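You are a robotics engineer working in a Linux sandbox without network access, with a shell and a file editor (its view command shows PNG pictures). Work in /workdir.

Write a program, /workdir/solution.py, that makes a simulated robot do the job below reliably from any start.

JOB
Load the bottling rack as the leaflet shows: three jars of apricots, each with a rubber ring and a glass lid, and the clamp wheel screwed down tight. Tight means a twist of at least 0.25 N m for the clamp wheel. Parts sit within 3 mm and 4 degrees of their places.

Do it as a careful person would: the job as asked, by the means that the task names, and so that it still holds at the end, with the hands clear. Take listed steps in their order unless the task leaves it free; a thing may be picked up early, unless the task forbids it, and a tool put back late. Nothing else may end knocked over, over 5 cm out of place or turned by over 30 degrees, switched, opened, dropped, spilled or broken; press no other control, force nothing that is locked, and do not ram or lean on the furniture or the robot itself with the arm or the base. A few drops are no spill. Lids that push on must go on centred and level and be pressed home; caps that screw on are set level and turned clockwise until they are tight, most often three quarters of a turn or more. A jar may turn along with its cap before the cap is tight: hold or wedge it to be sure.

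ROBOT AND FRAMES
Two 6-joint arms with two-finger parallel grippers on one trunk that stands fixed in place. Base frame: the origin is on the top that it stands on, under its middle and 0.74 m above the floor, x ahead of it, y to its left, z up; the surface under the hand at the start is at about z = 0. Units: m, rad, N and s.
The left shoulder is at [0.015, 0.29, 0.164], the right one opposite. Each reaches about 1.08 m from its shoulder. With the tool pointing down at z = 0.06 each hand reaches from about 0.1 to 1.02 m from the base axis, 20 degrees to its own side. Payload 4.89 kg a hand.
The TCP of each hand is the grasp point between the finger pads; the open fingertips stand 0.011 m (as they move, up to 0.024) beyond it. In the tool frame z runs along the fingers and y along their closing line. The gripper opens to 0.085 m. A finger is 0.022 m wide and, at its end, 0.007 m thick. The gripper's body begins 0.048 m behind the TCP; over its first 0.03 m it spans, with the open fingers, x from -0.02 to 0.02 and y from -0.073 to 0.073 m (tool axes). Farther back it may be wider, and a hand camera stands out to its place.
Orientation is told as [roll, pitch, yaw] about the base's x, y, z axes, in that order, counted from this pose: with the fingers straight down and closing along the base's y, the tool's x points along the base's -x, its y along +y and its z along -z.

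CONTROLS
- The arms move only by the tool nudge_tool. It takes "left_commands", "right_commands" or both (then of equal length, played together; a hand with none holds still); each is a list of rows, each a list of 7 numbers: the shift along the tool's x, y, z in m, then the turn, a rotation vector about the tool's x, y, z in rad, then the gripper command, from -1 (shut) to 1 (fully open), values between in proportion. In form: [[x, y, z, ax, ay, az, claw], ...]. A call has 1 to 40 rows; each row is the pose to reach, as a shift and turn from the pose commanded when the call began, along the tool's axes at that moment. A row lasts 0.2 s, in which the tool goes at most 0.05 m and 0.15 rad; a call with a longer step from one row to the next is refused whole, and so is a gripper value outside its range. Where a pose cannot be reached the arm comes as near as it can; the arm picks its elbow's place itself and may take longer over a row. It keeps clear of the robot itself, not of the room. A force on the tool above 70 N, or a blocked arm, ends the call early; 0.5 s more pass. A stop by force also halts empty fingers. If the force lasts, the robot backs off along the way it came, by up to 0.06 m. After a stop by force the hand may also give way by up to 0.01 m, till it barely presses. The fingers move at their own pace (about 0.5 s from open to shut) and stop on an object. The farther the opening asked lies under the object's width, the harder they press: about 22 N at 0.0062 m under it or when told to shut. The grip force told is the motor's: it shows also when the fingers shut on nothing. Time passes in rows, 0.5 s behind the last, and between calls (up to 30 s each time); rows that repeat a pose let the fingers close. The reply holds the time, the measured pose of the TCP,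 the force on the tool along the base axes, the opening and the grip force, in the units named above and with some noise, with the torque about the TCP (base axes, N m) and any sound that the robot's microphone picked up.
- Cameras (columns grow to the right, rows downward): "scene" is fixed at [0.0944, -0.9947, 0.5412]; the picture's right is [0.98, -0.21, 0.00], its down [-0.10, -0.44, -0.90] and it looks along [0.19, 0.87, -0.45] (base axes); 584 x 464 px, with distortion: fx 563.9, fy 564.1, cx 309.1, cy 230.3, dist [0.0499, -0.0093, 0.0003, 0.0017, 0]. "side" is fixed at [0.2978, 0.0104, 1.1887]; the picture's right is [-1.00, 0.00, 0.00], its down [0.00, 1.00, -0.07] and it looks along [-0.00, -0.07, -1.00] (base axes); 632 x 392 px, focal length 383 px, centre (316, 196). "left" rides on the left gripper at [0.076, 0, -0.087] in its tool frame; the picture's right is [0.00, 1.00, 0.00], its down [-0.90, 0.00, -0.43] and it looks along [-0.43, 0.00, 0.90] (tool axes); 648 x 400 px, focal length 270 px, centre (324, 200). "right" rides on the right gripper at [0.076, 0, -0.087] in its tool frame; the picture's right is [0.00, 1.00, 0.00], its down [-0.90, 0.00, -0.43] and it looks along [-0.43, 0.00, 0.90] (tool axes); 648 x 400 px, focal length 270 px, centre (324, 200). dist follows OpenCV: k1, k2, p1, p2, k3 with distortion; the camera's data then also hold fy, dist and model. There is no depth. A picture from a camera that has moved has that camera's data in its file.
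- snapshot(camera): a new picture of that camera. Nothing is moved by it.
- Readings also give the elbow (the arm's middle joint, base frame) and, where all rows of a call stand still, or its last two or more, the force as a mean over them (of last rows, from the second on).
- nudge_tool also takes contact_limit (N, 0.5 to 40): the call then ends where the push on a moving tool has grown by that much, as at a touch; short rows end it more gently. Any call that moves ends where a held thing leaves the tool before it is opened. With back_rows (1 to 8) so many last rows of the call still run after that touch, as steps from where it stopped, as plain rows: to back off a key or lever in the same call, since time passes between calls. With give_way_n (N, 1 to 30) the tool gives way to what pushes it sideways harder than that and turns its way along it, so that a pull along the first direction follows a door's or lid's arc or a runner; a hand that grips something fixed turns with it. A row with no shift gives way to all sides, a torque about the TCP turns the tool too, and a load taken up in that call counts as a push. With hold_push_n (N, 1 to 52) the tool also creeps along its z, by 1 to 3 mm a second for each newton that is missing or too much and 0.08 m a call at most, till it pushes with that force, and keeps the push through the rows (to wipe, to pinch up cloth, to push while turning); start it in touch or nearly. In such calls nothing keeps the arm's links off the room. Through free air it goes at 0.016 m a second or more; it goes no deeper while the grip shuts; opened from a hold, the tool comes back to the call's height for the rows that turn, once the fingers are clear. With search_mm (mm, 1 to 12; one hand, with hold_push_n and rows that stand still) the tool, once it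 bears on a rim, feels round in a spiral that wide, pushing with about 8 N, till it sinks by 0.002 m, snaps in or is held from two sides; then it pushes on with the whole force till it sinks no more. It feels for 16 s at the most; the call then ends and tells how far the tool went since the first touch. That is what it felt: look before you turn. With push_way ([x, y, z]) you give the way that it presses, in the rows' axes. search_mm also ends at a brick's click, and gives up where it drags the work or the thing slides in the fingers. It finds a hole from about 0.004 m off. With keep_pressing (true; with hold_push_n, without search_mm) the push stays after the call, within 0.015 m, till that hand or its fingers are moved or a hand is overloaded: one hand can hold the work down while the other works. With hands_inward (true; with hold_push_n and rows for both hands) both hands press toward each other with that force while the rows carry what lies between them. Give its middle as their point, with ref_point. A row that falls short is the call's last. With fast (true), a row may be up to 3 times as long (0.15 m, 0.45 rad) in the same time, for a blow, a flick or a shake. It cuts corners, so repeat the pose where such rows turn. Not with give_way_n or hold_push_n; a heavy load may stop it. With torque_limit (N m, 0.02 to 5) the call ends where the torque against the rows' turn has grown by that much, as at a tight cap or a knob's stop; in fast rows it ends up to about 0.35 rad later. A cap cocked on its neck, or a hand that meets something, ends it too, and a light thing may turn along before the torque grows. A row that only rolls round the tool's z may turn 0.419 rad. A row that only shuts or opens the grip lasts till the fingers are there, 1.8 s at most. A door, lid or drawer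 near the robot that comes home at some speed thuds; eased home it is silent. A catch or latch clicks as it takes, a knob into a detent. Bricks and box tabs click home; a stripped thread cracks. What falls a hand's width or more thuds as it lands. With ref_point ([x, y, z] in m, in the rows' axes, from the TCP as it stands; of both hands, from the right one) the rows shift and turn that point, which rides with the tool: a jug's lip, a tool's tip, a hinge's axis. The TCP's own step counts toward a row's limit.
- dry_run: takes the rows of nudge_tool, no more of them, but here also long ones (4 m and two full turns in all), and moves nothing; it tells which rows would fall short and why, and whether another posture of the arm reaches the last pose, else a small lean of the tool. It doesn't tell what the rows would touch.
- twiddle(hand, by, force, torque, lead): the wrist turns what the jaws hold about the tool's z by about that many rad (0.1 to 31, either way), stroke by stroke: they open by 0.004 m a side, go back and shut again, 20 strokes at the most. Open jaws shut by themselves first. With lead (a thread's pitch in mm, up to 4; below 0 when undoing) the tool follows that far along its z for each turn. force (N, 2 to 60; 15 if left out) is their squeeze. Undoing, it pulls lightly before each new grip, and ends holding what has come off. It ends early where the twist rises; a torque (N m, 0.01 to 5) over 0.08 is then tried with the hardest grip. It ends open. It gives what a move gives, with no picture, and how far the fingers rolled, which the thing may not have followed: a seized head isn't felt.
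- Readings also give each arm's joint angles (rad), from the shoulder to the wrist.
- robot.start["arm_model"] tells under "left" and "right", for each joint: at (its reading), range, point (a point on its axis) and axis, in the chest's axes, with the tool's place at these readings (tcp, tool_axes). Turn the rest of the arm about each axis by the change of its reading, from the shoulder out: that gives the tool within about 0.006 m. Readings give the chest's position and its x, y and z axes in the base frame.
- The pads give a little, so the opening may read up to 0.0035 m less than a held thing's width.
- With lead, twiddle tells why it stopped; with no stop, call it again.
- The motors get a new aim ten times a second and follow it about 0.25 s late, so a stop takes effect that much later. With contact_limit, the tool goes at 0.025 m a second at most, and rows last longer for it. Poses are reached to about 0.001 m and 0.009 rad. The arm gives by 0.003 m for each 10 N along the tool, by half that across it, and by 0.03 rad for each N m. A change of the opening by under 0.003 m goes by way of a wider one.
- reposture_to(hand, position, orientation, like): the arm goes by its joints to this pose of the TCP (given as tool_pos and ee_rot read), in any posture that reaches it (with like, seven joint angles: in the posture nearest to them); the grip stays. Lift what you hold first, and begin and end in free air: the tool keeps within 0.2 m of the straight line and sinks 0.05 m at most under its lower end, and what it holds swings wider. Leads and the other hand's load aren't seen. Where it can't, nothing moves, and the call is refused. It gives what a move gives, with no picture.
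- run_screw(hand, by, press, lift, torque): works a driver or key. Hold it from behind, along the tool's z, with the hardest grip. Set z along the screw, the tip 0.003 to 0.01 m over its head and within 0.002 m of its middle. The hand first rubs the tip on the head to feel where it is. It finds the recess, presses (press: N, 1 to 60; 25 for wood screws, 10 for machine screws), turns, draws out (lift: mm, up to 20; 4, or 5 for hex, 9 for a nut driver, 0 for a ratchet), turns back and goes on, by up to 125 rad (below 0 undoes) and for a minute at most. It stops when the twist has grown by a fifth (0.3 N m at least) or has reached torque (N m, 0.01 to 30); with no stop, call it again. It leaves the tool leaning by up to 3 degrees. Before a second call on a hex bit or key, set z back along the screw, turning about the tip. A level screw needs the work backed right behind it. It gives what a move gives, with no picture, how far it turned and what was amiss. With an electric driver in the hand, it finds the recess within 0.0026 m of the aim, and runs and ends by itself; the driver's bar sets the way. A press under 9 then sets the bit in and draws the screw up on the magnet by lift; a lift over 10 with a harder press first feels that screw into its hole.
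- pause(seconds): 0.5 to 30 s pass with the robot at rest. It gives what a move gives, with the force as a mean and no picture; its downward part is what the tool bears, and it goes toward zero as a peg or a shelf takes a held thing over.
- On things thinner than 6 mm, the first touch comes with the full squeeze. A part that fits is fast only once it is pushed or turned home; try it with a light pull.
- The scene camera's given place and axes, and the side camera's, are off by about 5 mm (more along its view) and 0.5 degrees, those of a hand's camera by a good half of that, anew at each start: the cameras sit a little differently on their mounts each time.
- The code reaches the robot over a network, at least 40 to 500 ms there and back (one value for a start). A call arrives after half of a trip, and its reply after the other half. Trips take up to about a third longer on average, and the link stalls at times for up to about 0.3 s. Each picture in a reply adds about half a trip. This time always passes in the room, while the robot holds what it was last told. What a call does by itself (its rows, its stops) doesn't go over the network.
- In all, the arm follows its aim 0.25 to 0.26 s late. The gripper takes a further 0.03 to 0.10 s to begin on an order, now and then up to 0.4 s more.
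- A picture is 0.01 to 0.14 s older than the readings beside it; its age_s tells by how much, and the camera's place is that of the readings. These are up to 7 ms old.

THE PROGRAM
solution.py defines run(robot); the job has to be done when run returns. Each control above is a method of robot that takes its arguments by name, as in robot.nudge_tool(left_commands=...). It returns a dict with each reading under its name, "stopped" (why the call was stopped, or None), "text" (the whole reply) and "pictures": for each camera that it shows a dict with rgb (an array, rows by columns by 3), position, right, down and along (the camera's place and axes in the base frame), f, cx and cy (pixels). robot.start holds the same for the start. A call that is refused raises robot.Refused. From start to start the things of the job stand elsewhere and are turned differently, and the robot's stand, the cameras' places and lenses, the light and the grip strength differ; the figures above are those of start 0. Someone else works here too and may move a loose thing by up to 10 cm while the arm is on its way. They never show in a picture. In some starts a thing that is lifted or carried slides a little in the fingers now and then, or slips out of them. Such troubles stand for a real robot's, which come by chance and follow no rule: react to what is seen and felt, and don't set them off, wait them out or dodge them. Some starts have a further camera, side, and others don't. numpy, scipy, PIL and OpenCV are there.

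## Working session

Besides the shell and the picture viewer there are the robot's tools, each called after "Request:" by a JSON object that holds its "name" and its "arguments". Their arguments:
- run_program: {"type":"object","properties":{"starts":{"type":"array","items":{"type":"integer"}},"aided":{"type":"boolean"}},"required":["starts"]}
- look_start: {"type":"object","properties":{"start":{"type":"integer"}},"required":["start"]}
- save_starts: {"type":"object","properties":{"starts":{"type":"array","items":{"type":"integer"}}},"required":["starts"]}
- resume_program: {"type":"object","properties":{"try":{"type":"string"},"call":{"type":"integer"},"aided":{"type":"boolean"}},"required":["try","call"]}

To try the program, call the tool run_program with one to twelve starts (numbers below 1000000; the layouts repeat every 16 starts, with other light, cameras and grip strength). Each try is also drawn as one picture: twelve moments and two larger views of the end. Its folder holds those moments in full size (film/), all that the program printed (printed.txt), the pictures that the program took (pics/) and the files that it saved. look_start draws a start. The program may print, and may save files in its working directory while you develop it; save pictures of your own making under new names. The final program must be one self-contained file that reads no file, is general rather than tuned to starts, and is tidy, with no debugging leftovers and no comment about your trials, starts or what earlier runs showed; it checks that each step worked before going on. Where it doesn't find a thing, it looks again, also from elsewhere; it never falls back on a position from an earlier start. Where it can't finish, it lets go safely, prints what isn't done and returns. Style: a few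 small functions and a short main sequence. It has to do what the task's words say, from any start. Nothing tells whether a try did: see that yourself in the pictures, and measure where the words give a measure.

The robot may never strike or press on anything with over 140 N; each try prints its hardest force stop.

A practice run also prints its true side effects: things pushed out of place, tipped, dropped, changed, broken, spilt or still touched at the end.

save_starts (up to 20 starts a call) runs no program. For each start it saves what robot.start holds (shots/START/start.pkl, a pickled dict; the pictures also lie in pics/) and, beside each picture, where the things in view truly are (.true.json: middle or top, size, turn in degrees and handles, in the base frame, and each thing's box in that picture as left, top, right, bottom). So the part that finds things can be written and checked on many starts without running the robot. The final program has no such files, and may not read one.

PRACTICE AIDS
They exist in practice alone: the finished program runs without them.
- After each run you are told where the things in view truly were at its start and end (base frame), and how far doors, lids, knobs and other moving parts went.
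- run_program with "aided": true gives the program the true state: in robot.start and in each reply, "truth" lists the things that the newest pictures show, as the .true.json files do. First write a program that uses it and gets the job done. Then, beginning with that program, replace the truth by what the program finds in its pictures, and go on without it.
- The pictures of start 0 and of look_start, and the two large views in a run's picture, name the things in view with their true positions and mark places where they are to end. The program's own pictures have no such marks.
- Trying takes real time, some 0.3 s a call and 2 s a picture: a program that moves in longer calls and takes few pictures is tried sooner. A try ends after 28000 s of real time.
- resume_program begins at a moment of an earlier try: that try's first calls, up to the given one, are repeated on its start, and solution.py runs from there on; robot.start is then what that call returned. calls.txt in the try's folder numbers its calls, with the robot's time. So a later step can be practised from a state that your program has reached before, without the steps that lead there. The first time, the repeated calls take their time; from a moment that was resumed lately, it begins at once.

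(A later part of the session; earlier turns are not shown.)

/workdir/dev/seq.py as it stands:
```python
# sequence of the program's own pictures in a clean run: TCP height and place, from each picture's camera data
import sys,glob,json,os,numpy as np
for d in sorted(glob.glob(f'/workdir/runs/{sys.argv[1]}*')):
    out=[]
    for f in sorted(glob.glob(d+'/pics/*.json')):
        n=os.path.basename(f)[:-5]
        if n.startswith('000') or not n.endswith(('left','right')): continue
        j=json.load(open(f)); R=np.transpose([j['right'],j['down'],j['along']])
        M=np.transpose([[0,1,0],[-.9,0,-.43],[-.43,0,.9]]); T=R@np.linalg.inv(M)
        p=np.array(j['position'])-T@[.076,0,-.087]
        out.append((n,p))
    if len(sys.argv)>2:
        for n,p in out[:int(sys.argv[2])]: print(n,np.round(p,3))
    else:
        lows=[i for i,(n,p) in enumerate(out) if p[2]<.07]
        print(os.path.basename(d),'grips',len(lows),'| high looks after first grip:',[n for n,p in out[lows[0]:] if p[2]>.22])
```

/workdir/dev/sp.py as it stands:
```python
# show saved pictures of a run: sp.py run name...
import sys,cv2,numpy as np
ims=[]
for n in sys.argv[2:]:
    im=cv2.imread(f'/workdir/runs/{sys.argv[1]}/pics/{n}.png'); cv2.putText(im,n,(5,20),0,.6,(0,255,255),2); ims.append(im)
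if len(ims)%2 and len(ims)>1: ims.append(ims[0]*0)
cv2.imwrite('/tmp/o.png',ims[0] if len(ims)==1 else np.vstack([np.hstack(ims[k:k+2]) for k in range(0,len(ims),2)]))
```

Request:
{"name": "run_program", "arguments": {"starts": [136,137,138,139,140,141,142,143,144,145,146,147]}}

```text
start 136: the program ran to its end; ended at 1115 s after 507 calls; force stops 0; side effects: none; picture: runs/036_start136/film.png
truly, at the start (base frame, m): iron jar stand middle [0.302, 0.041, 0.05], turned -91.0 degrees; jar of apricots middle [0.446, -0.055, 0.034], turned -103.0 degrees; rubber ring middle [0.314, -0.119, 0.019], turned -102.0 degrees; glass lid middle [0.303, -0.426, 0.007], turned -127.0 degrees; jar of apricots middle [0.15, 0.098, 0.034], turned -84.0 degrees; rubber ring middle [0.297, -0.202, 0.019], turned -102.0 degrees; glass lid middle [0.464, -0.201, 0.007], turned -80.0 degrees; jar of apricots middle [0.412, 0.429, 0.034], turned -117.0 degrees; rubber ring middle [0.28, -0.285, 0.019], turned -102.0 degrees; glass lid middle [0.061, -0.239, 0.007], turned -94.0 degrees; clamp wheel middle [0.357, 0.272, 0.018], turned 136.0 degrees; leaflet middle [0.626, 0.155, 0.133], turned -97.0 degrees; ring rest middle [0.297, -0.202, 0.009], turned -102.0 degrees
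truly, at the end (base frame, m): iron jar stand middle [0.301, 0.042, 0.05], turned -91.0 degrees; jar of apricots middle [0.353, 0.04, 0.04], turned -119.0 degrees; rubber ring middle [0.352, 0.04, 0.067], turned -49.0 degrees; glass lid middle [0.276, -0.002, 0.076], turned 105.0 degrees; jar of apricots middle [0.275, -0.001, 0.04], turned -61.0 degrees; rubber ring middle [0.276, 0.089, 0.067], turned 69.0 degrees; glass lid middle [0.275, 0.089, 0.076], turned 65.0 degrees; jar of apricots middle [0.276, 0.088, 0.04], turned -27.0 degrees; rubber ring middle [0.275, -0.002, 0.067], turned -141.0 degrees; glass lid middle [0.352, 0.039, 0.076], turned -35.0 degrees; clamp wheel middle [0.301, 0.042, 0.101], turned 83.0 degrees; ring rest middle [0.297, -0.202, 0.009], turned -102.0 degrees; leaflet middle [0.626, 0.155, 0.133], turned -97.0 degrees
The rack is loaded, and the wheel is tight at 0.44 N m.

start 137: the program ran to its end; ended at 945 s after 452 calls; force stops 0; side effects: none; picture: runs/036_start137/film.png
truly, at the start (base frame, m): iron jar stand middle [0.275, -0.018, 0.05], turned -91.0 degrees; jar of apricots middle [0.151, 0.184, 0.034], turned 81.0 degrees; rubber ring middle [0.224, -0.177, 0.019], turned -101.0 degrees; glass lid middle [0.282, -0.479, 0.007], turned 9.0 degrees; jar of apricots middle [0.4, 0.393, 0.034], turned 90.0 degrees; rubber ring middle [0.208, -0.261, 0.019], turned -101.0 degrees; glass lid middle [0.33, -0.346, 0.007], turned -60.0 degrees; jar of apricots middle [0.264, 0.379, 0.034], turned 83.0 degrees; rubber ring middle [0.191, -0.344, 0.019], turned -101.0 degrees; glass lid middle [0.421, -0.204, 0.007], turned -130.0 degrees; clamp wheel middle [0.339, 0.223, 0.018], turned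 105.0 degrees; leaflet middle [0.577, 0.081, 0.133], turned -95.0 degrees
truly, at the end (base frame, m): iron jar stand middle [0.274, -0.019, 0.05], turned -92.0 degrees; jar of apricots middle [0.25, 0.026, 0.04], turned 109.0 degrees; rubber ring middle [0.326, -0.021, 0.067], turned -132.0 degrees; glass lid middle [0.246, -0.063, 0.076], turned -38.0 degrees; jar of apricots middle [0.325, -0.02, 0.04], turned 59.0 degrees; rubber ring middle [0.25, 0.027, 0.067], turned -79.0 degrees; glass lid middle [0.251, 0.026, 0.076], turned -48.0 degrees; jar of apricots middle [0.246, -0.064, 0.04], turned 66.0 degrees; rubber ring middle [0.246, -0.063, 0.067], turned -78.0 degrees; glass lid middle [0.325, -0.021, 0.076], turned -102.0 degrees; clamp wheel middle [0.274, -0.019, 0.101], turned 65.0 degrees; leaflet middle [0.577, 0.081, 0.133], turned -95.0 degrees; ring rest middle [0.208, -0.261, 0.009], turned -101.0 degrees
The rack is loaded, and the wheel is tight at 0.43 N m.

start 138: the program ran to its end; ended at 849 s after 409 calls; force stops 0; side effects: none; picture: runs/036_start138/film.png
truly, at the start (base frame, m): iron jar stand middle [0.354, 0.018, 0.05], turned 109.0 degrees; jar of apricots middle [0.116, 0.19, 0.034], turned -146.0 degrees; rubber ring middle [0.261, -0.196, 0.019], turned -76.0 degrees; glass lid middle [0.411, -0.211, 0.007], turned 7.0 degrees; jar of apricots middle [0.263, 0.248, 0.034], turned 77.0 degrees; rubber ring middle [0.281, -0.279, 0.019], turned -76.0 degrees; glass lid middle [0.103, -0.26, 0.007], turned -38.0 degrees; jar of apricots middle [0.194, 0.379, 0.034], turned -27.0 degrees; rubber ring middle [0.301, -0.361, 0.019], turned -76.0 degrees; glass lid middle [0.498, -0.34,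 0.007], turned 137.0 degrees; clamp wheel middle [0.47, 0.304, 0.018], turned -166.0 degrees; leaflet middle [0.621, -0.01, 0.133], turned -84.0 degrees
truly, at the end (base frame, m): iron jar stand middle [0.353, 0.019, 0.05], turned 109.0 degrees; jar of apricots middle [0.393, -0.015, 0.04], turned 113.0 degrees; rubber ring middle [0.393, -0.015, 0.067], turned -174.0 degrees; glass lid middle [0.364, 0.071, 0.076], turned 116.0 degrees; jar of apricots middle [0.363, 0.07, 0.04], turned 81.0 degrees; rubber ring middle [0.364, 0.07, 0.067], turned 46.0 degrees; glass lid middle [0.393, -0.015, 0.076], turned -4.0 degrees; jar of apricots middle [0.303, 0.002, 0.04], turned -38.0 degrees; rubber ring middle [0.303, 0.002, 0.067], turned -161.0 degrees; glass lid middle [0.303, 0.001, 0.076], turned 35.0 degrees; clamp wheel middle [0.353, 0.019, 0.101], turned 125.0 degrees; leaflet middle [0.621, -0.01, 0.133], turned -84.0 degrees
The rack is loaded, and the wheel is tight at 0.53 N m.

start 139: the program ran to its end; ended at 908 s after 412 calls; force stops 0; side effects: none; picture: runs/036_start139/film.png
truly, at the start (base frame, m): iron jar stand middle [0.383, 0.055, 0.05], turned -80.0 degrees; jar of apricots middle [0.167, 0.004, 0.034], turned 80.0 degrees; rubber ring middle [0.183, -0.113, 0.019], turned -101.0 degrees; glass lid middle [0.455, -0.149, 0.007], turned 132.0 degrees; jar of apricots middle [0.277, 0.295, 0.034], turned -114.0 degrees; rubber ring middle [0.167, -0.196, 0.019], turned -101.0 degrees; glass lid middle [0.286, -0.261, 0.007], turned -84.0 degrees; jar of apricots middle [0.394, 0.396, 0.034], turned -21.0 degrees; rubber ring middle [0.151, -0.28, 0.019], turned -101.0 degrees; glass lid middle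 [0.514, -0.322, 0.007], turned 48.0 degrees; clamp wheel middle [0.178, 0.14, 0.018], turned 180.0 degrees; leaflet middle [0.631, 0.019, 0.133], turned -95.0 degrees
truly, at the end (base frame, m): iron jar stand middle [0.381, 0.056, 0.05], turned -80.0 degrees; jar of apricots middle [0.349, 0.097, 0.04], turned -106.0 degrees; rubber ring middle [0.433, 0.064, 0.067], turned -128.0 degrees; glass lid middle [0.433, 0.064, 0.076], turned 172.0 degrees; jar of apricots middle [0.363, 0.008, 0.04], turned 90.0 degrees; rubber ring middle [0.348, 0.097, 0.067], turned 80.0 degrees; glass lid middle [0.348, 0.098, 0.076], turned 90.0 degrees; jar of apricots middle [0.433, 0.064, 0.04], turned -41.0 degrees; rubber ring middle [0.363, 0.007, 0.067], turned -128.0 degrees; glass lid middle [0.362, 0.008, 0.076], turned -2.0 degrees; clamp wheel middle [0.381, 0.056, 0.101], turned -177.0 degrees; leaflet middle [0.631, 0.019, 0.133], turned -95.0 degrees
The rack is loaded, and the wheel is tight at 0.46 N m.

start 140: the program ran to its end; ended at 937 s after 463 calls; force stops 0; side effects: none; picture: runs/036_start140/film.png
truly, at the start (base frame, m): iron jar stand middle [0.261, -0.032, 0.05], turned 85.0 degrees; jar of apricots middle [0.448, -0.06, 0.034], turned 22.0 degrees; rubber ring middle [0.261, -0.197, 0.019], turned -94.0 degrees; glass lid middle [0.11, -0.176, 0.007], turned -145.0 degrees; jar of apricots middle [0.15, 0.179, 0.034], turned -132.0 degrees; rubber ring middle [0.255, -0.282, 0.019], turned -94.0 degrees; glass lid middle [0.415, -0.359, 0.007], turned -11.0 degrees; jar of apricots middle [0.151, 0.325, 0.034], turned -30.0 degrees; rubber ring middle [0.25, -0.367, 0.019], turned -94.0 degrees; glass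 lid middle [0.387, -0.442, 0.007], turned 4.0 degrees; clamp wheel middle [0.387, 0.212, 0.018], turned -107.0 degrees; leaflet middle [0.613, -0.107, 0.133], turned -94.0 degrees; ring rest middle [0.255, -0.282, 0.009], turned -94.0 degrees
truly, at the end (base frame, m): iron jar stand middle [0.261, -0.033, 0.05], turned 84.0 degrees; jar of apricots middle [0.292, 0.009, 0.04], turned 52.0 degrees; rubber ring middle [0.291, 0.009, 0.067], turned -100.0 degrees; glass lid middle [0.293, 0.008, 0.076], turned -31.0 degrees; jar of apricots middle [0.208, -0.028, 0.04], turned -48.0 degrees; rubber ring middle [0.209, -0.027, 0.067], turned 152.0 degrees; glass lid middle [0.209, -0.027, 0.076], turned -123.0 degrees; jar of apricots middle [0.282, -0.081, 0.04], turned -80.0 degrees; rubber ring middle [0.281, -0.081, 0.067], turned -71.0 degrees; glass lid middle [0.281, -0.081, 0.076], turned -18.0 degrees; clamp wheel middle [0.261, -0.033, 0.101], turned -116.0 degrees; ring rest middle [0.255, -0.282, 0.009], turned -94.0 degrees; leaflet middle [0.613, -0.107, 0.133], turned -94.0 degrees
The rack is loaded, and the wheel is tight at 0.46 N m.

start 141: the program ran to its end; ended at 806 s after 399 calls; force stops 0; side effects: none; picture: runs/036_start141/film.png
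truly, at the start (base frame, m): iron jar stand middle [0.324, 0.082, 0.05], turned -97.0 degrees; jar of apricots middle [0.482, 0.457, 0.034], turned -134.0 degrees; rubber ring middle [0.237, -0.077, 0.019], turned -90.0 degrees; glass lid middle [0.147, 0.072, 0.007], turned 125.0 degrees; jar of apricots middle [0.177, 0.238, 0.034], turned 94.0 degrees; rubber ring middle [0.237, -0.162, 0.019], turned -90.0 degrees; glass lid middle [0.414, -0.374, 0.007], turned -100.0 degrees; jar of apricots middle [0.23, 0.418, 0.034], turned -95.0 degrees; rubber ring middle [0.236, -0.247, 0.019], turned -90.0 degrees; glass lid middle [0.36, -0.218, 0.007], turned -60.0 degrees; clamp wheel middle [0.353, 0.271, 0.018], turned 76.0 degrees; leaflet middle [0.549, 0.168, 0.133], turned -90.0 degrees; ring rest middle [0.237, -0.162, 0.009], turned -90.0 degrees
truly, at the end (base frame, m): iron jar stand middle [0.324, 0.083, 0.05], turned -97.0 degrees; jar of apricots middle [0.293, 0.042, 0.04], turned 98.0 degrees; rubber ring middle [0.375, 0.076, 0.067], turned -42.0 degrees; glass lid middle [0.375, 0.075, 0.076], turned 164.0 degrees; jar of apricots middle [0.376, 0.076, 0.04], turned 27.0 degrees; rubber ring middle [0.304, 0.131, 0.067], turned 67.0 degrees; glass lid middle [0.293, 0.043, 0.076], turned -152.0 degrees; jar of apricots middle [0.303, 0.131, 0.04], turned -56.0 degrees; rubber ring middle [0.293, 0.042, 0.067], turned -147.0 degrees; glass lid middle [0.304, 0.131, 0.076], turned 83.0 degrees; clamp wheel middle [0.324, 0.083, 0.101], turned 15.0 degrees; leaflet middle [0.549, 0.168, 0.133], turned -90.0 degrees; ring rest middle [0.237, -0.162, 0.009], turned -90.0 degrees
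The rack is loaded, and the wheel is tight at 0.48 N m.

start 142: the program ran to its end; ended at 823 s after 439 calls; force stops 0; side effects: none; picture: runs/036_start142/film.png
truly, at the start (base frame, m): iron jar stand middle [0.264, -0.018, 0.05], turned 5.0 degrees; jar of apricots middle [0.208, 0.22, 0.034], turned 139.0 degrees; rubber ring middle [0.234, -0.216, 0.019], turned -113.0 degrees; glass lid middle [0.43, -0.118, 0.007], turned 42.0 degrees; jar of apricots middle [0.301, 0.336, 0.034], turned 129.0 degrees; rubber ring middle [0.201, -0.295, 0.019], turned -113.0 degrees; glass lid middle [0.434, 0.117, 0.007], turned 39.0 degrees; jar of apricots middle [0.095, 0.295, 0.034], turned 173.0 degrees; rubber ring middle [0.168, -0.373, 0.019], turned -113.0 degrees; glass lid middle [0.347, -0.428, 0.007], turned -32.0 degrees; clamp wheel middle [0.49, 0.253, 0.018], turned -174.0 degrees; leaflet middle [0.635, -0.109, 0.133], turned -88.0 degrees; ring rest middle [0.201, -0.295, 0.009], turned -113.0 degrees
truly, at the end (base frame, m): iron jar stand middle [0.263, -0.018, 0.05], turned 5.0 degrees; jar of apricots middle [0.31, -0.04, 0.04], turned 70.0 degrees; rubber ring middle [0.31, -0.04, 0.067], turned -76.0 degrees; glass lid middle [0.257, 0.033, 0.076], turned -164.0 degrees; jar of apricots middle [0.257, 0.033, 0.04], turned 149.0 degrees; rubber ring middle [0.257, 0.033, 0.067], turned 40.0 degrees; glass lid middle [0.31, -0.04, 0.076], turned 27.0 degrees; jar of apricots middle [0.22, -0.048, 0.04], turned 148.0 degrees; rubber ring middle [0.219, -0.048, 0.067], turned 103.0 degrees; glass lid middle [0.22, -0.047, 0.076], turned 46.0 degrees; clamp wheel middle [0.263, -0.018, 0.101], turned 139.0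 degrees; ring rest middle [0.201, -0.295, 0.009], turned -113.0 degrees
The rack is loaded, and the wheel is tight at 0.53 N m.

start 143: the program ran to its end; ended at 925 s after 489 calls; force stops 0; side effects: none; picture: runs/036_start143/film.png
truly, at the start (base frame, m): iron jar stand middle [0.252, -0.076, 0.05], turned 139.0 degrees; jar of apricots middle [0.206, 0.141, 0.034], turned 125.0 degrees; rubber ring middle [0.296, -0.332, 0.019], turned -85.0 degrees; glass lid middle [0.111, -0.304, 0.007], turned -175.0 degrees; jar of apricots middle [0.095, 0.146, 0.034], turned -27.0 degrees; rubber ring middle [0.303, -0.417, 0.019], turned -85.0 degrees; glass lid middle [0.51, -0.415, 0.007], turned 136.0 degrees; jar of apricots middle [0.146, 0.32, 0.034], turned -173.0 degrees; rubber ring middle [0.31, -0.501, 0.019], turned -85.0 degrees; glass lid middle [0.42, -0.275, 0.007], turned 11.0 degrees; clamp wheel middle [0.356, 0.151, 0.018], turned 115.0 degrees; leaflet middle [0.609, -0.026, 0.133], turned -94.0 degrees
truly, at the end (base frame, m): iron jar stand middle [0.252, -0.075, 0.05], turned 139.0 degrees; jar of apricots middle [0.302, -0.085, 0.04], turned 129.0 degrees; rubber ring middle [0.303, -0.085, 0.067], turned -45.0 degrees; glass lid middle [0.216, -0.115, 0.076], turned 24.0 degrees; jar of apricots middle [0.234, -0.026, 0.04], turned 127.0 degrees; rubber ring middle [0.233, -0.026, 0.067], turned 79.0 degrees; glass lid middle [0.234, -0.027, 0.076], turned -116.0 degrees; jar of apricots middle [0.217, -0.114, 0.04], turned 55.0 degrees; rubber ring middle [0.217, -0.115, 0.067], turned -131.0 degrees; glass lid middle [0.303, -0.086, 0.076], turned 15.0 degrees; clamp wheel middle [0.252, -0.075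, 0.101], turned 87.0 degrees; leaflet middle [0.609, -0.026, 0.133], turned -94.0 degrees
The rack is loaded, and the wheel is tight at 0.47 N m.

start 144: the program ran to its end; ended at 1009 s after 444 calls; force stops 0; side effects: none; picture: runs/036_start144/film.png
truly, at the start (base frame, m): iron jar stand middle [0.346, 0.005, 0.05], turned -101.0 degrees; jar of apricots middle [0.297, -0.167, 0.034], turned -14.0 degrees; rubber ring middle [0.294, -0.272, 0.019], turned -115.0 degrees; glass lid middle [0.425, -0.404, 0.007], turned 126.0 degrees; jar of apricots middle [0.369, 0.347, 0.034], turned -65.0 degrees; rubber ring middle [0.258, -0.349, 0.019], turned -115.0 degrees; glass lid middle [0.433, -0.224, 0.007], turned -95.0 degrees; jar of apricots middle [0.158, 0.081, 0.034], turned 5.0 degrees; rubber ring middle [0.221, -0.426, 0.019], turned -115.0 degrees; glass lid middle [0.452, -0.503, 0.007], turned 159.0 degrees; clamp wheel middle [0.185, 0.229, 0.018], turned -99.0 degrees; leaflet middle [0.633, -0.155, 0.133], turned -85.0 degrees
truly, at the end (base frame, m): iron jar stand middle [0.345, 0.004, 0.05], turned -101.0 degrees; jar of apricots middle [0.328, 0.052, 0.04], turned 140.0 degrees; rubber ring middle [0.395, -0.006, 0.067], turned -57.0 degrees; glass lid middle [0.328, 0.053, 0.076], turned -125.0 degrees; jar of apricots middle [0.395, -0.006, 0.04], turned -101.0 degrees; rubber ring middle [0.328, 0.053, 0.067], turned 58.0 degrees; glass lid middle [0.396, -0.006, 0.076], turned -75.0 degrees; jar of apricots middle [0.311, -0.034, 0.04], turned 34.0 degrees; rubber ring middle [0.312, -0.035, 0.067], turned -102.0 degrees; glass lid middle [0.311, -0.035, 0.076], turned -137.0 degrees; clamp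 wheel middle [0.345, 0.004, 0.101], turned -145.0 degrees; leaflet middle [0.633, -0.155, 0.133], turned -85.0 degrees
The rack is loaded, and the wheel is tight at 0.51 N m.

start 145: the program ran to its end; ended at 847 s after 396 calls; force stops 0; side effects: none; picture: runs/036_start145/film.png
truly, at the start (base frame, m): iron jar stand middle [0.36, -0.026, 0.05], turned -88.0 degrees; jar of apricots middle [0.28, 0.123, 0.034], turned -118.0 degrees; rubber ring middle [0.177, -0.185, 0.019], turned -73.0 degrees; glass lid middle [0.437, -0.255, 0.007], turned 176.0 degrees; jar of apricots middle [0.165, 0.04, 0.034], turned 85.0 degrees; rubber ring middle [0.201, -0.266, 0.019], turned -73.0 degrees; glass lid middle [0.21, -0.069, 0.007], turned 163.0 degrees; jar of apricots middle [0.262, 0.333, 0.034], turned 74.0 degrees; rubber ring middle [0.225, -0.348, 0.019], turned -73.0 degrees; glass lid middle [0.333, -0.206, 0.007], turned 162.0 degrees; clamp wheel middle [0.397, 0.286, 0.018], turned -163.0 degrees; leaflet middle [0.641, 0.065, 0.133], turned -95.0 degrees
truly, at the end (base frame, m): iron jar stand middle [0.359, -0.025, 0.05], turned -88.0 degrees; jar of apricots middle [0.332, 0.019, 0.04], turned -71.0 degrees; rubber ring middle [0.41, -0.024, 0.067], turned -12.0 degrees; glass lid middle [0.335, -0.069, 0.076], turned 118.0 degrees; jar of apricots middle [0.41, -0.024, 0.04], turned 50.0 degrees; rubber ring middle [0.332, 0.019, 0.067], turned 106.0 degrees; glass lid middle [0.41, -0.025, 0.076], turned 179.0 degrees; jar of apricots middle [0.335, -0.07, 0.04], turned -90.0 degrees; rubber ring middle [0.335, -0.07, 0.067], turned -90.0 degrees; glass lid middle [0.332, 0.019, 0.076], turned -31.0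 degrees; clamp wheel middle [0.359, -0.025, 0.101], turned 136.0 degrees; leaflet middle [0.641, 0.065, 0.133], turned -95.0 degrees; ring rest middle [0.201, -0.266, 0.009], turned -73.0 degrees
The rack is loaded, and the wheel is tight at 0.44 N m.

start 146: the program ran to its end; ended at 804 s after 410 calls; force stops 0; side effects: none; picture: runs/036_start146/film.png
truly, at the start (base frame, m): iron jar stand middle [0.304, -0.002, 0.05], turned -45.0 degrees; jar of apricots middle [0.281, 0.485, 0.034], turned -59.0 degrees; rubber ring middle [0.223, -0.207, 0.019], turned -93.0 degrees; glass lid middle [0.316, -0.402, 0.007], turned -129.0 degrees; jar of apricots middle [0.454, 0.333, 0.034], turned -150.0 degrees; rubber ring middle [0.218, -0.292, 0.019], turned -93.0 degrees; glass lid middle [0.416, -0.468, 0.007], turned 125.0 degrees; jar of apricots middle [0.402, 0.172, 0.034], turned -85.0 degrees; rubber ring middle [0.214, -0.376, 0.019], turned -93.0 degrees; glass lid middle [0.332, -0.287, 0.007], turned -131.0 degrees; clamp wheel middle [0.168, 0.234, 0.018], turned -127.0 degrees; leaflet middle [0.581, -0.009, 0.133], turned -99.0 degrees
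truly, at the end (base frame, m): iron jar stand middle [0.303, -0.003, 0.05], turned -45.0 degrees; jar of apricots middle [0.316, -0.054, 0.04], turned -164.0 degrees; rubber ring middle [0.339, 0.033, 0.067], turned 2.0 degrees; glass lid middle [0.251, 0.01, 0.076], turned 112.0 degrees; jar of apricots middle [0.252, 0.01, 0.04], turned -60.0 degrees; rubber ring middle [0.251, 0.01, 0.067], turned 159.0 degrees; glass lid middle [0.315, -0.054, 0.076], turned 96.0 degrees; jar of apricots middle [0.339, 0.033, 0.04], turned -84.0 degrees; rubber ring middle [0.315, -0.054, 0.067], turned -44.0 degrees; glass lid middle [0.339, 0.034, 0.076], turned -40.0 degrees; clamp wheel middle [0.303, -0.003, 0.101], turned 178.0 degrees; leaflet middle [0.581, -0.009, 0.133], turned -99.0 degrees
The rack is loaded, and the wheel is tight at 0.51 N m.

start 147: the program ran to its end; ended at 999 s after 466 calls; force stops 0; side effects: none; picture: runs/036_start147/film.png
truly, at the start (base frame, m): iron jar stand middle [0.259, 0.197, 0.05], turned 11.0 degrees; jar of apricots middle [0.064, 0.558, 0.034], turned -1.0 degrees; rubber ring middle [0.263, 0.02, 0.019], turned -97.0 degrees; glass lid middle [0.366, -0.086, 0.007], turned 178.0 degrees; jar of apricots middle [0.229, 0.397, 0.034], turned 61.0 degrees; rubber ring middle [0.253, -0.065, 0.019], turned -97.0 degrees; glass lid middle [0.446, -0.244, 0.007], turned 37.0 degrees; jar of apricots middle [0.223, 0.641, 0.034], turned 12.0 degrees; rubber ring middle [0.243, -0.149, 0.019], turned -97.0 degrees; glass lid middle [0.424, -0.007, 0.007], turned -98.0 degrees; clamp wheel middle [0.391, 0.403, 0.018], turned -180.0 degrees; leaflet middle [0.632, 0.145, 0.133], turned -94.0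 degrees; ring rest middle [0.253, -0.065, 0.009], turned -97.0 degrees
truly, at the end (base frame, m): iron jar stand middle [0.258, 0.198, 0.05], turned 11.0 degrees; jar of apricots middle [0.217, 0.163, 0.04], turned -170.0 degrees; rubber ring middle [0.306, 0.181, 0.067], turned -51.0 degrees; glass lid middle [0.305, 0.181, 0.076], turned 142.0 degrees; jar of apricots middle [0.247, 0.249, 0.04], turned 73.0 degrees; rubber ring middle [0.217, 0.162, 0.067], turned 60.0 degrees; glass lid middle [0.246, 0.248, 0.076], turned 123.0 degrees; jar of apricots middle [0.306, 0.181, 0.04], turned -82.0 degrees; rubber ring middle [0.247, 0.249, 0.067], turned -64.0 degrees; glass lid middle [0.217, 0.163, 0.076], turned 78.0 degrees; clamp wheel middle [0.258, 0.198, 0.101], turned 126.0 degrees; ring rest middle [0.253, -0.065, 0.009], turned -97.0 degrees
The rack is loaded, and the wheel is tight at 0.53 N m.
```

```bash
cd /workdir; python dev/seq.py 036; for s in 136 137 140 142 143 144 147; do echo "== $s"; python dev/seq.py 036_start$s 200 | awk '{printf "%s | ", $0} END{print ""}' | sed 's/  */ /g'; done; python - <<'E'
import cv2,numpy as np
ims=[]
for s in range(136,148):
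    im=cv2.imread(f'/workdir/runs/036_start{s}/film.png')[600:,640:]
    im=cv2.resize(im,(512,320)); cv2.putText(im,str(s),(5,25),0,.9,(0,0,255),2); ims.append(im)
cv2.imwrite('/tmp/ends.png',np.vstack([np.hstack(ims[k:k+3]) for k in range(0,12,3)]))
E
```

```text
036_start136 grips 12 | high looks after first grip: ['169_left', '200_left', '443_left']
036_start137 grips 11 | high looks after first grip: []
036_start138 grips 10 | high looks after first grip: []
036_start139 grips 10 | high looks after first grip: []
036_start140 grips 10 | high looks after first grip: []
036_start141 grips 10 | high looks after first grip: []
036_start142 grips 10 | high looks after first grip: []
036_start143 grips 10 | high looks after first grip: ['425_left', '428_left']
036_start144 grips 10 | high looks after first grip: []
036_start145 grips 10 | high looks after first grip: ['297_left']
036_start146 grips 10 | high looks after first grip: []
036_start147 grips 10 | high looks after first grip: []
== 136
011_left [0.447 0.101 0.339] | 015_left [0.265 0.078 0.341] | 019_left [ 0.384 -0.025 0.241] | 023_left [0.29 0.03 0.139] | 027_left [0.275 0.069 0.149] | 031_left [0.315 0.056 0.141] | 043_right [0.378 0.122 0.241] | 047_right [0.318 0.022 0.141] | 051_right [0.273 0.011 0.149] | 055_right [0.289 0.056 0.141] | 060_right [ 0.446 -0.063 0.126] | 069_right [ 0.447 -0.056 0.046] | 080_right [0.397 0.051 0.166] | 099_right [0.153 0.099 0.126] | 109_left [0.411 0.42 0.128] | 117_left [0.411 0.428 0.046] | 128_left [0.264 0.129 0.167] | 147_left [0.107 0.033 0.125] | 153_left [0.112 0.034 0.04 ] | 169_left [0.121 0.031 0.25 ] | 174_left [0.106 0.056 0.127] | 179_left [0.105 0.055 0.045] | 189_left [ 0.261 -0.046 0.166] | 200_left [ 0.277 -0.005 0.249] | 204_left [ 0.259 -0.048 0.162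] | 222_left [ 0.317 -0.123 0.132] | 231_left [ 0.314 -0.119 0.034] | 240_left [0.397 0.026 0.14 ] | 267_left [ 0.295 -0.202 0.127] | 276_left [ 0.296 -0.202 0.034] | 287_left [0.267 0.131 0.136] | 309_left [ 0.279 -0.285 0.129] | 317_left [ 0.279 -0.285 0.035] | 326_left [ 0.263 -0.047 0.137] | 351_left [ 0.058 -0.235 0.123] | 359_left [ 0.061 -0.239 0.023] | 368_left [0.397 0.028 0.143] | 383_left [ 0.465 -0.202 0.127] | 392_left [ 0.464 -0.201 0.023] | 402_left [0.268 0.13 0.144] | 420_left [ 0.3 -0.421 0.128] | 428_left [ 0.302 -0.426 0.023] | 443_left [ 0.304 -0.374 0.249] | 447_left [ 0.27 -0.45 0.126] | 457_left [ 0.271 -0.449 0.023] | 467_left [ 0.272 -0.062 0.141] | 487_left [0.355 0.274 0.128] | 497_left [0.357 0.271 0.041] | 507_left [0.34 0.019 0.161] | 518_left [0.302 0.041 0.17 ] | 
== 137
009_left [0.449 0.099 0.34 ] | 012_left [0.26 0.081 0.341] | 022_right [ 0.447 -0.101 0.339] | 026_right [0.354 0.055 0.239] | 030_right [ 0.293 -0.033 0.141] | 034_right [ 0.248 -0.049 0.15 ] | 038_right [ 0.265 -0.005 0.14 ] | 050_left [ 0.346 -0.098 0.24 ] | 054_left [ 0.26 -0.032 0.14 ] | 058_left [0.248 0.013 0.151] | 062_left [ 0.291 -0.005 0.14 ] | 066_left [0.398 0.395 0.126] | 071_left [0.399 0.394 0.046] | 082_left [ 0.37 -0.031 0.167] | 111_right [0.153 0.171 0.128] | 119_right [0.15 0.184 0.045] | 129_right [0.24 0.071 0.165] | 146_right [0.265 0.381 0.126] | 150_right [0.264 0.379 0.046] | 160_right [ 0.278 -0.031 0.165] | 178_right [ 0.217 -0.183 0.127] | 183_right [ 0.224 -0.178 0.033] | 192_right [ 0.369 -0.007 0.137] | 222_left [ 0.209 -0.26 0.126] | 227_left [ 0.207 -0.261 0.034] | 236_left [ 0.28 -0.002 0.137] | 259_left [ 0.19 -0.345 0.128] | 269_left [ 0.191 -0.343 0.128] | 272_left [ 0.192 -0.343 0.127] | 280_left [ 0.192 -0.344 0.034] | 290_left [ 0.235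 -0.105 0.136] | 310_left [ 0.423 -0.205 0.126] | 315_left [ 0.421 -0.203 0.023] | 325_left [ 0.369 -0.031 0.143] | 339_left [ 0.33 -0.348 0.127] | 345_left [ 0.33 -0.346 0.023] | 355_left [ 0.279 -0.004 0.143] | 374_right [ 0.288 -0.482 0.127] | 382_right [ 0.285 -0.483 0.022] | 386_right [ 0.284 -0.484 0.127] | 398_right [ 0.226 -0.487 0.127] | 403_right [ 0.226 -0.487 0.023] | 414_right [ 0.268 -0.116 0.145] | 428_right [0.34 0.223 0.126] | 433_right [0.338 0.222 0.04 ] | 443_right [0.308 0.012 0.161] | 452_right [ 0.274 -0.019 0.17 ] | 
== 140
009_left [0.448 0.103 0.339] | 012_left [0.262 0.08 0.342] | 016_left [ 0.332 -0.116 0.239] | 020_left [ 0.245 -0.045 0.142] | 024_left [ 0.24 -0.001 0.149] | 028_left [ 0.276 -0.022 0.14 ] | 038_right [0.338 0.043 0.24 ] | 042_right [ 0.276 -0.045 0.14 ] | 046_right [ 0.233 -0.059 0.151] | 050_right [ 0.25 -0.019 0.139] | 056_right [ 0.448 -0.064 0.127] | 068_right [ 0.448 -0.06 0.047] | 079_right [0.314 0.047 0.167] | 102_right [0.151 0.175 0.126] | 112_right [0.151 0.179 0.046] | 123_right [ 0.167 -0.012 0.167] | 146_right [0.153 0.322 0.127] | 153_right [0.149 0.326 0.162] | 162_right [0.16 0.326 0.126] | 170_right [0.16 0.325 0.043] | 181_right [ 0.332 -0.141 0.163] | 201_right [ 0.263 -0.196 0.126] | 209_right [ 0.261 -0.199 0.033] | 219_right [0.314 0.046 0.134] | 250_left [ 0.254 -0.281 0.123] | 254_left [ 0.255 -0.282 0.034] | 265_left [ 0.163 -0.035 0.136] | 295_left [ 0.25 -0.367 0.128] | 300_left [ 0.249 -0.366 0.034] | 309_left [ 0.31 -0.112 0.137] | 336_left [ 0.107 -0.17 0.127] | 342_left [ 0.11 -0.176 0.024] | 353_left [0.327 0.038 0.145] | 372_left [ 0.418 -0.358 0.126] | 379_left [ 0.416 -0.359 0.023] | 389_left [ 0.166 -0.034 0.143] | 409_right [ 0.386 -0.444 0.126] | 418_right [ 0.387 -0.442 0.023] | 427_right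 [ 0.311 -0.114 0.143] | 445_right [0.39 0.208 0.127] | 455_right [0.387 0.212 0.04 ] | 465_right [0.285 0.007 0.159] | 477_right [ 0.261 -0.031 0.168] | 
== 142
010_left [0.451 0.099 0.34 ] | 014_left [0.258 0.08 0.342] | 017_left [ 0.337 -0.096 0.239] | 021_left [ 0.253 -0.03 0.139] | 025_left [0.241 0.013 0.151] | 029_left [ 0.282 -0.004 0.138] | 040_right [0.338 0.06 0.24 ] | 044_right [ 0.279 -0.031 0.139] | 048_right [ 0.236 -0.046 0.15 ] | 052_right [ 0.253 -0.003 0.141] | 056_right [0.207 0.22 0.125] | 065_right [0.208 0.22 0.045] | 075_right [ 0.355 -0.047 0.165] | 096_right [0.301 0.335 0.124] | 102_right [0.301 0.337 0.045] | 113_right [0.269 0.081 0.166] | 143_right [0.095 0.288 0.127] | 154_right [0.099 0.287 0.043] | 165_right [ 0.224 -0.07 0.164] | 185_left [ 0.236 -0.213 0.129] | 196_left [ 0.234 -0.216 0.034] | 206_left [ 0.34 -0.072 0.135] | 233_left [ 0.203 -0.297 0.13 ] | 237_left [ 0.201 -0.295 0.034] | 248_left [0.269 0.078 0.136] | 280_left [ 0.178 -0.37 0.127] | 288_left [ 0.177 -0.369 0.035] | 298_left [ 0.184 -0.118 0.137] | 323_left [0.436 0.118 0.127] | 332_left [0.433 0.117 0.024] | 341_left [ 0.346 -0.071 0.144] | 356_left [ 0.427 -0.11 0.127] | 364_left [ 0.431 -0.117 0.023] | 375_left [0.27 0.078 0.144] | 393_right [ 0.346 -0.431 0.127] | 403_right [ 0.348 -0.427 0.023] | 413_right [ 0.252 -0.012 0.144] | 429_right [0.491 0.253 0.129] | 436_right [0.49 0.253 0.041] | 446_right [ 0.307 -0.002 0.159] | 456_right [ 0.265 -0.018 0.169] | 
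== 143
010_left [0.453 0.101 0.339] | 014_left [0.257 0.081 0.341] | 024_right [ 0.451 -0.1 0.343] | 027_right [ 0.333 -0.012 0.238] | 031_right [ 0.27 -0.093 0.141] | 035_right [ 0.222 -0.105 0.15 ] | 039_right [ 0.244 -0.063 0.139] | 050_left [ 0.316 -0.164 0.241] | 054_left [ 0.239 -0.09 0.139] | 058_left [ 0.23 -0.042 0.15 ] | 062_left [ 0.269 -0.067 0.142] | 066_left [0.208 0.147 0.126] | 075_left [0.206 0.141 0.046] | 086_left [ 0.345 -0.105 0.165] | 101_left [0.094 0.143 0.127] | 106_left [0.095 0.147 0.046] | 117_left [0.234 0.019 0.168] | 143_right [0.142 0.307 0.125] | 153_right [0.145 0.321 0.153] | 165_right [0.153 0.318 0.127] | 170_right [0.153 0.314 0.044] | 181_right [ 0.139 -0.12 0.165] | 206_left [ 0.3 -0.344 0.127] | 212_left [ 0.296 -0.332 0.035] | 222_left [ 0.343 -0.105 0.138] | 252_left [ 0.305 -0.416 0.13 ] | 258_left [ 0.303 -0.417 0.034] | 269_left [0.233 0.016 0.136] | 295_right [ 0.312 -0.506 0.125] | 302_right [ 0.313 -0.504 0.034] | 313_right [ 0.224 -0.135 0.137] | 341_right [ 0.419 -0.273 0.127] | 350_right [ 0.422 -0.275 0.023] | 359_right [ 0.346 -0.083 0.142] | 376_right [ 0.51 -0.414 0.126] | 384_right [ 0.51 -0.414 0.023] | 395_right [0.231 0.018 0.143] | 425_left [0.448 0.1 0.342] | 428_left [0.259 0.079 0.341] | 444_left [ 0.113 -0.299 0.128] | 454_left [ 0.117 -0.296 0.025] | 464_left [ 0.203 -0.192 0.144] | 482_left [0.353 0.15 0.129] | 487_left [0.356 0.151 0.042] | 496_left [ 0.288 -0.105 0.162] | 507_left [ 0.252 -0.077 0.17 ] | 
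== 144
009_left [0.451 0.098 0.339] | 013_left [0.259 0.084 0.341] | 024_right [ 0.448 -0.099 0.337] | 028_right [0.425 0.073 0.243] | 032_right [ 0.365 -0.008 0.14 ] | 036_right [ 0.316 -0.025 0.148] | 040_right [0.337 0.02 0.14 ] | 051_left [ 0.43 -0.065 0.24 ] | 055_left [ 0.335 -0.01 0.142] | 059_left [0.317 0.03 0.151] | 063_left [0.362 0.019 0.141] | 067_left [0.37 0.34 0.125] | 075_left [0.369 0.347 0.046] | 086_left [ 0.435 -0.024 0.166] | 104_left [0.168 0.078 0.126] | 108_left [ 0.294 -0.169 0.129] | 119_left [ 0.296 -0.167 0.046] | 131_left [0.325 0.099 0.168] | 150_left [0.125 0.014 0.129] | 161_left [0.126 0.017 0.046] | 171_left [ 0.295 -0.074 0.167] | 189_left [ 0.292 -0.274 0.127] | 195_left [ 0.294 -0.272 0.034] | 205_left [ 0.44 -0.026 0.138] | 229_left [ 0.26 -0.35 0.126] | 236_left [ 0.257 -0.348 0.034] | 247_left [0.325 0.099 0.136] | 275_left [ 0.222 -0.425 0.127] | 286_left [ 0.221 -0.424 0.034] | 295_left [ 0.291 -0.074 0.138] | 322_left [ 0.437 -0.224 0.127] | 330_left [ 0.433 -0.223 0.023] | 340_left [ 0.437 -0.024 0.144] | 366_right [ 0.422 -0.405 0.127] | 374_right [ 0.424 -0.405 0.023] | 385_right [0.328 0.098 0.144] | 406_right [ 0.452 -0.504 0.128] | 412_right [ 0.453 -0.505 0.022] | 422_right [ 0.35 -0.007 0.144] | 439_right [0.187 0.229 0.125] | 445_right [0.185 0.229 0.041] | 454_right [0.383 0.029 0.161] | 465_right [0.345 0.005 0.17 ] | 
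== 147
012_left [0.448 0.1 0.34 ] | 016_left [0.262 0.08 0.34 ] | 026_right [ 0.452 -0.1 0.34 ] | 030_right [ 0.258 -0.081 0.339] | 034_right [ 0.478 -0.452 0.343] | 037_right [ 0.342 -0.449 0.342] | 041_right [ 0.169 -0.701 0.337] | 048_left [0.478 0.452 0.338] | 052_left [0.344 0.452 0.342] | 056_left [0.36 0.154 0.241] | 060_left [0.258 0.177 0.142] | 064_left [0.255 0.129 0.15 ] | 069_left [0.27 0.213 0.139] | 081_right [0.277 0.185 0.143] | 085_right [0.239 0.161 0.146] | 088_right [0.244 0.209 0.143] | 097_left [0.224 0.643 0.129] | 107_left [0.224 0.641 0.046] | 118_left [0.35 0.166 0.167] | 140_right [0.231 0.394 0.128] | 149_right [0.23 0.397 0.046] | 159_right [0.254 0.292 0.168] | 183_left [0.074 0.566 0.124] | 191_left [0.07 0.568 0.043] | 202_left [0.19 0.074 0.161] | 218_left [0.265 0.019 0.125] | 226_left [0.263 0.02 0.035] | 236_left [0.349 0.167 0.137] | 266_right [ 0.246 -0.152 0.127] | 276_right [ 0.244 -0.149 0.034] | 285_right [0.253 0.292 0.134] | 307_right [ 0.254 -0.062 0.126] | 315_right [ 0.253 -0.065 0.034] | 325_right [0.181 0.142 0.133] | 353_right [ 0.363 -0.087 0.127] | 363_right [ 0.367 -0.086 0.023] | 373_right [0.356 0.178 0.141] | 387_right [ 0.446 -0.248 0.124] | 396_right [ 0.448 -0.244 0.023] | 406_right [0.252 0.295 0.144] | 426_right [ 0.424 -0.006 0.126] | 434_right [ 0.425 -0.007 0.023] | 445_right [0.18 0.144 0.14 ] | 463_left [0.395 0.403 0.126] | 467_left [0.391 0.402 0.042] | 476_left [0.301 0.181 0.16 ] | 486_left [0.259 0.195 0.169] | 
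```

View /tmp/ends.png

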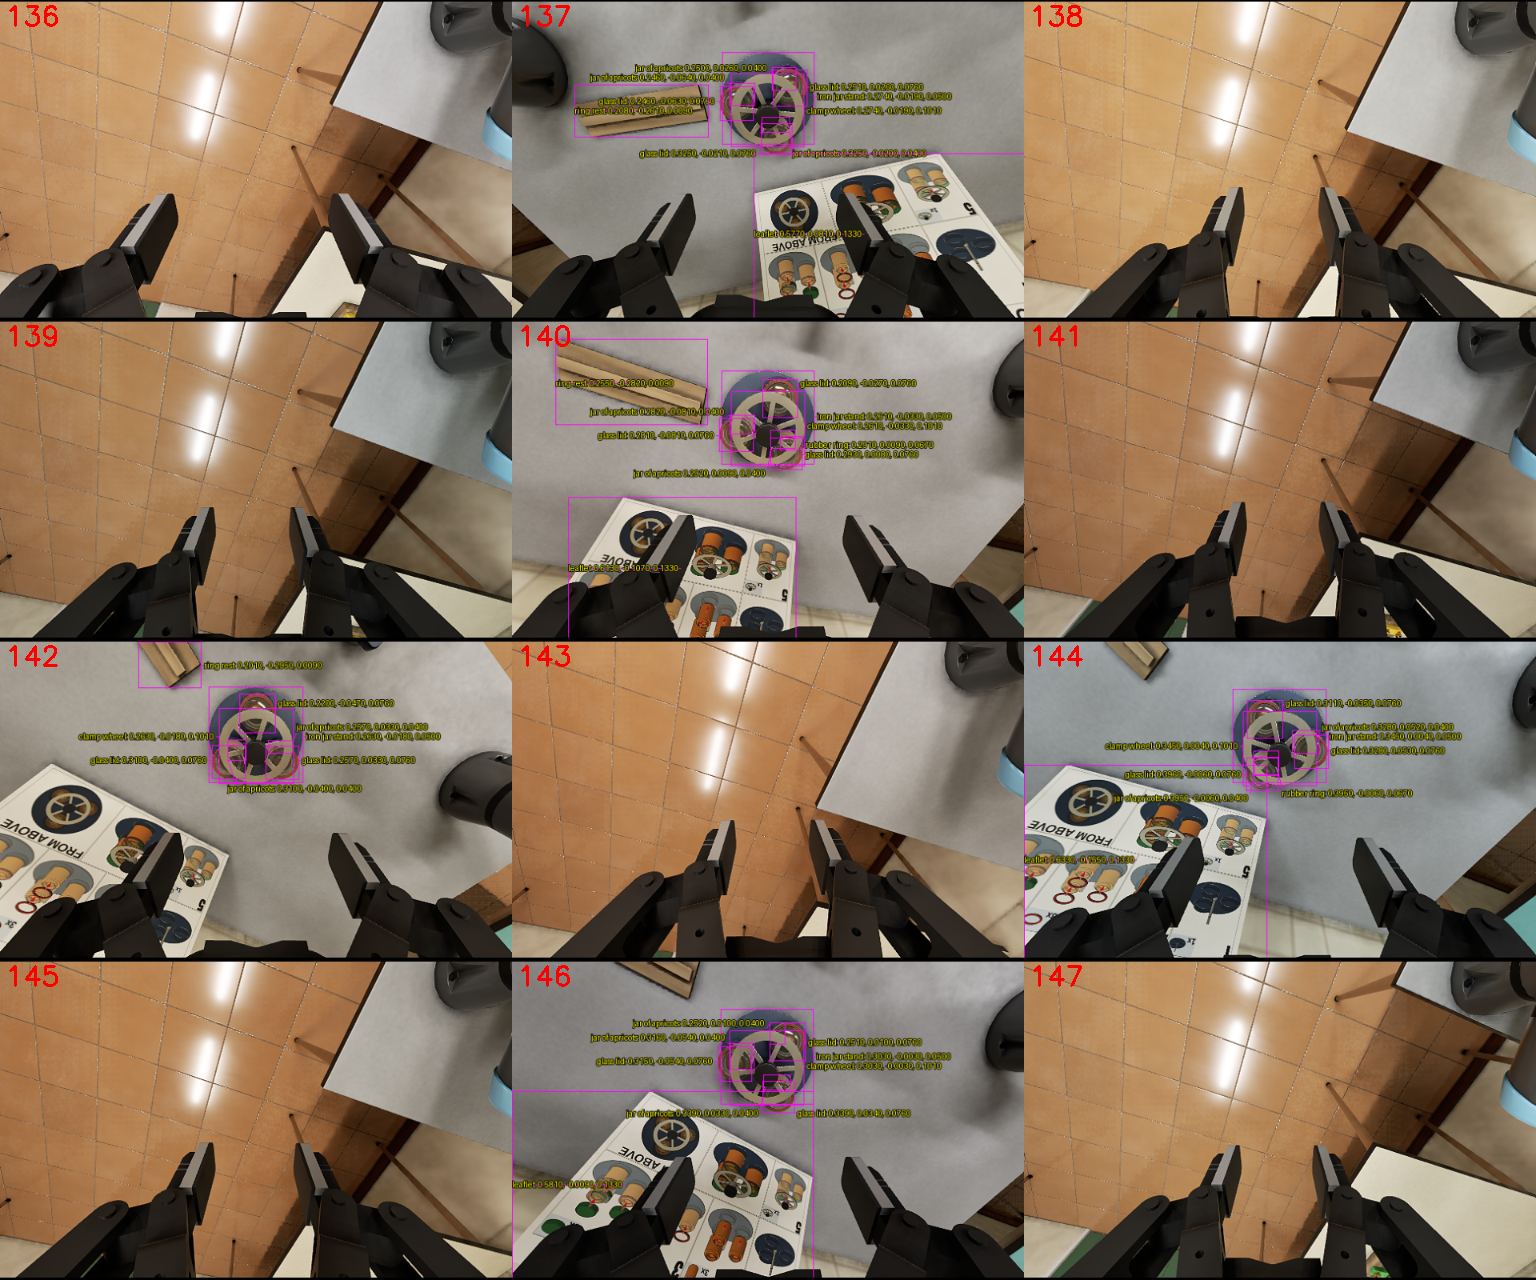

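```bash
cd /workdir; python dev/seq.py 036_start145 200 | awk '{printf "%s | ", $0} END{print ""}' | sed 's/  */ /g'; python - <<'E'
import cv2,numpy as np
ims=[]
for s in range(136,148):
    im=cv2.imread(f'/workdir/runs/036_start{s}/film.png')[400:600,994:1246]
    im=cv2.resize(im,(441,350),interpolation=cv2.INTER_CUBIC); cv2.putText(im,str(s),(5,25),0,.9,(0,0,255),2); ims.append(im)
cv2.imwrite('/tmp/ends.png',np.vstack([np.hstack(ims[k:k+4]) for k in range(0,12,4)]))
E
python dev/sp.py 036_start136 153_left 169_left 428_left 443_left; cp /tmp/o.png /tmp/a.png; python dev/sp.py 036_start137 374_right 382_right; cp /tmp/o.png /tmp/b.png; python dev/sp.py 036_start145 $(ls runs/036_start145/pics | grep png | sed 's/.png//' | grep -B1 297_left); python - <<'E'
import cv2,numpy as np
cv2.imwrite('/tmp/o1.png',np.vstack([cv2.imread('/tmp/a.png'),cv2.imread('/tmp/b.png'),cv2.imread('/tmp/o.png')]))
E
```

```text
009_left [0.45 0.102 0.341] | 012_left [0.259 0.078 0.337] | 016_left [ 0.437 -0.096 0.242] | 020_left [ 0.347 -0.042 0.141] | 024_left [0.329 0.001 0.15 ] | 028_left [ 0.374 -0.01 0.141] | 040_right [0.447 0.037 0.242] | 044_right [ 0.371 -0.04 0.14 ] | 048_right [ 0.329 -0.05 0.149] | 052_right [ 0.349 -0.009 0.139] | 056_right [0.167 0.042 0.126] | 065_right [0.165 0.04 0.046] | 076_right [ 0.455 -0.013 0.166] | 094_right [0.279 0.122 0.128] | 099_right [0.28 0.123 0.046] | 109_right [0.321 0.061 0.165] | 126_right [0.258 0.33 0.129] | 130_right [0.262 0.333 0.046] | 142_right [ 0.326 -0.116 0.165] | 163_left [ 0.169 -0.185 0.131] | 171_left [ 0.177 -0.185 0.033] | 181_left [ 0.455 -0.035 0.135] | 202_left [ 0.202 -0.265 0.126] | 206_left [ 0.202 -0.265 0.034] | 217_left [0.32 0.061 0.136] | 240_left [ 0.225 -0.348 0.126] | 244_left [ 0.226 -0.348 0.034] | 254_left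 [ 0.336 -0.116 0.136] | 274_left [ 0.214 -0.069 0.128] | 280_left [ 0.21 -0.069 0.024] | 289_left [ 0.454 -0.035 0.145] | 297_left [ 0.408 -0.029 0.25 ] | 301_left [ 0.455 -0.033 0.142] | 315_left [ 0.334 -0.206 0.126] | 321_left [ 0.333 -0.206 0.024] | 331_left [0.319 0.062 0.144] | 349_left [ 0.438 -0.255 0.126] | 357_left [ 0.438 -0.254 0.023] | 366_left [ 0.326 -0.116 0.143] | 385_left [0.399 0.284 0.127] | 391_left [0.398 0.286 0.041] | 401_left [ 0.395 -0.056 0.162] | 413_left [ 0.36 -0.027 0.172] | 
```

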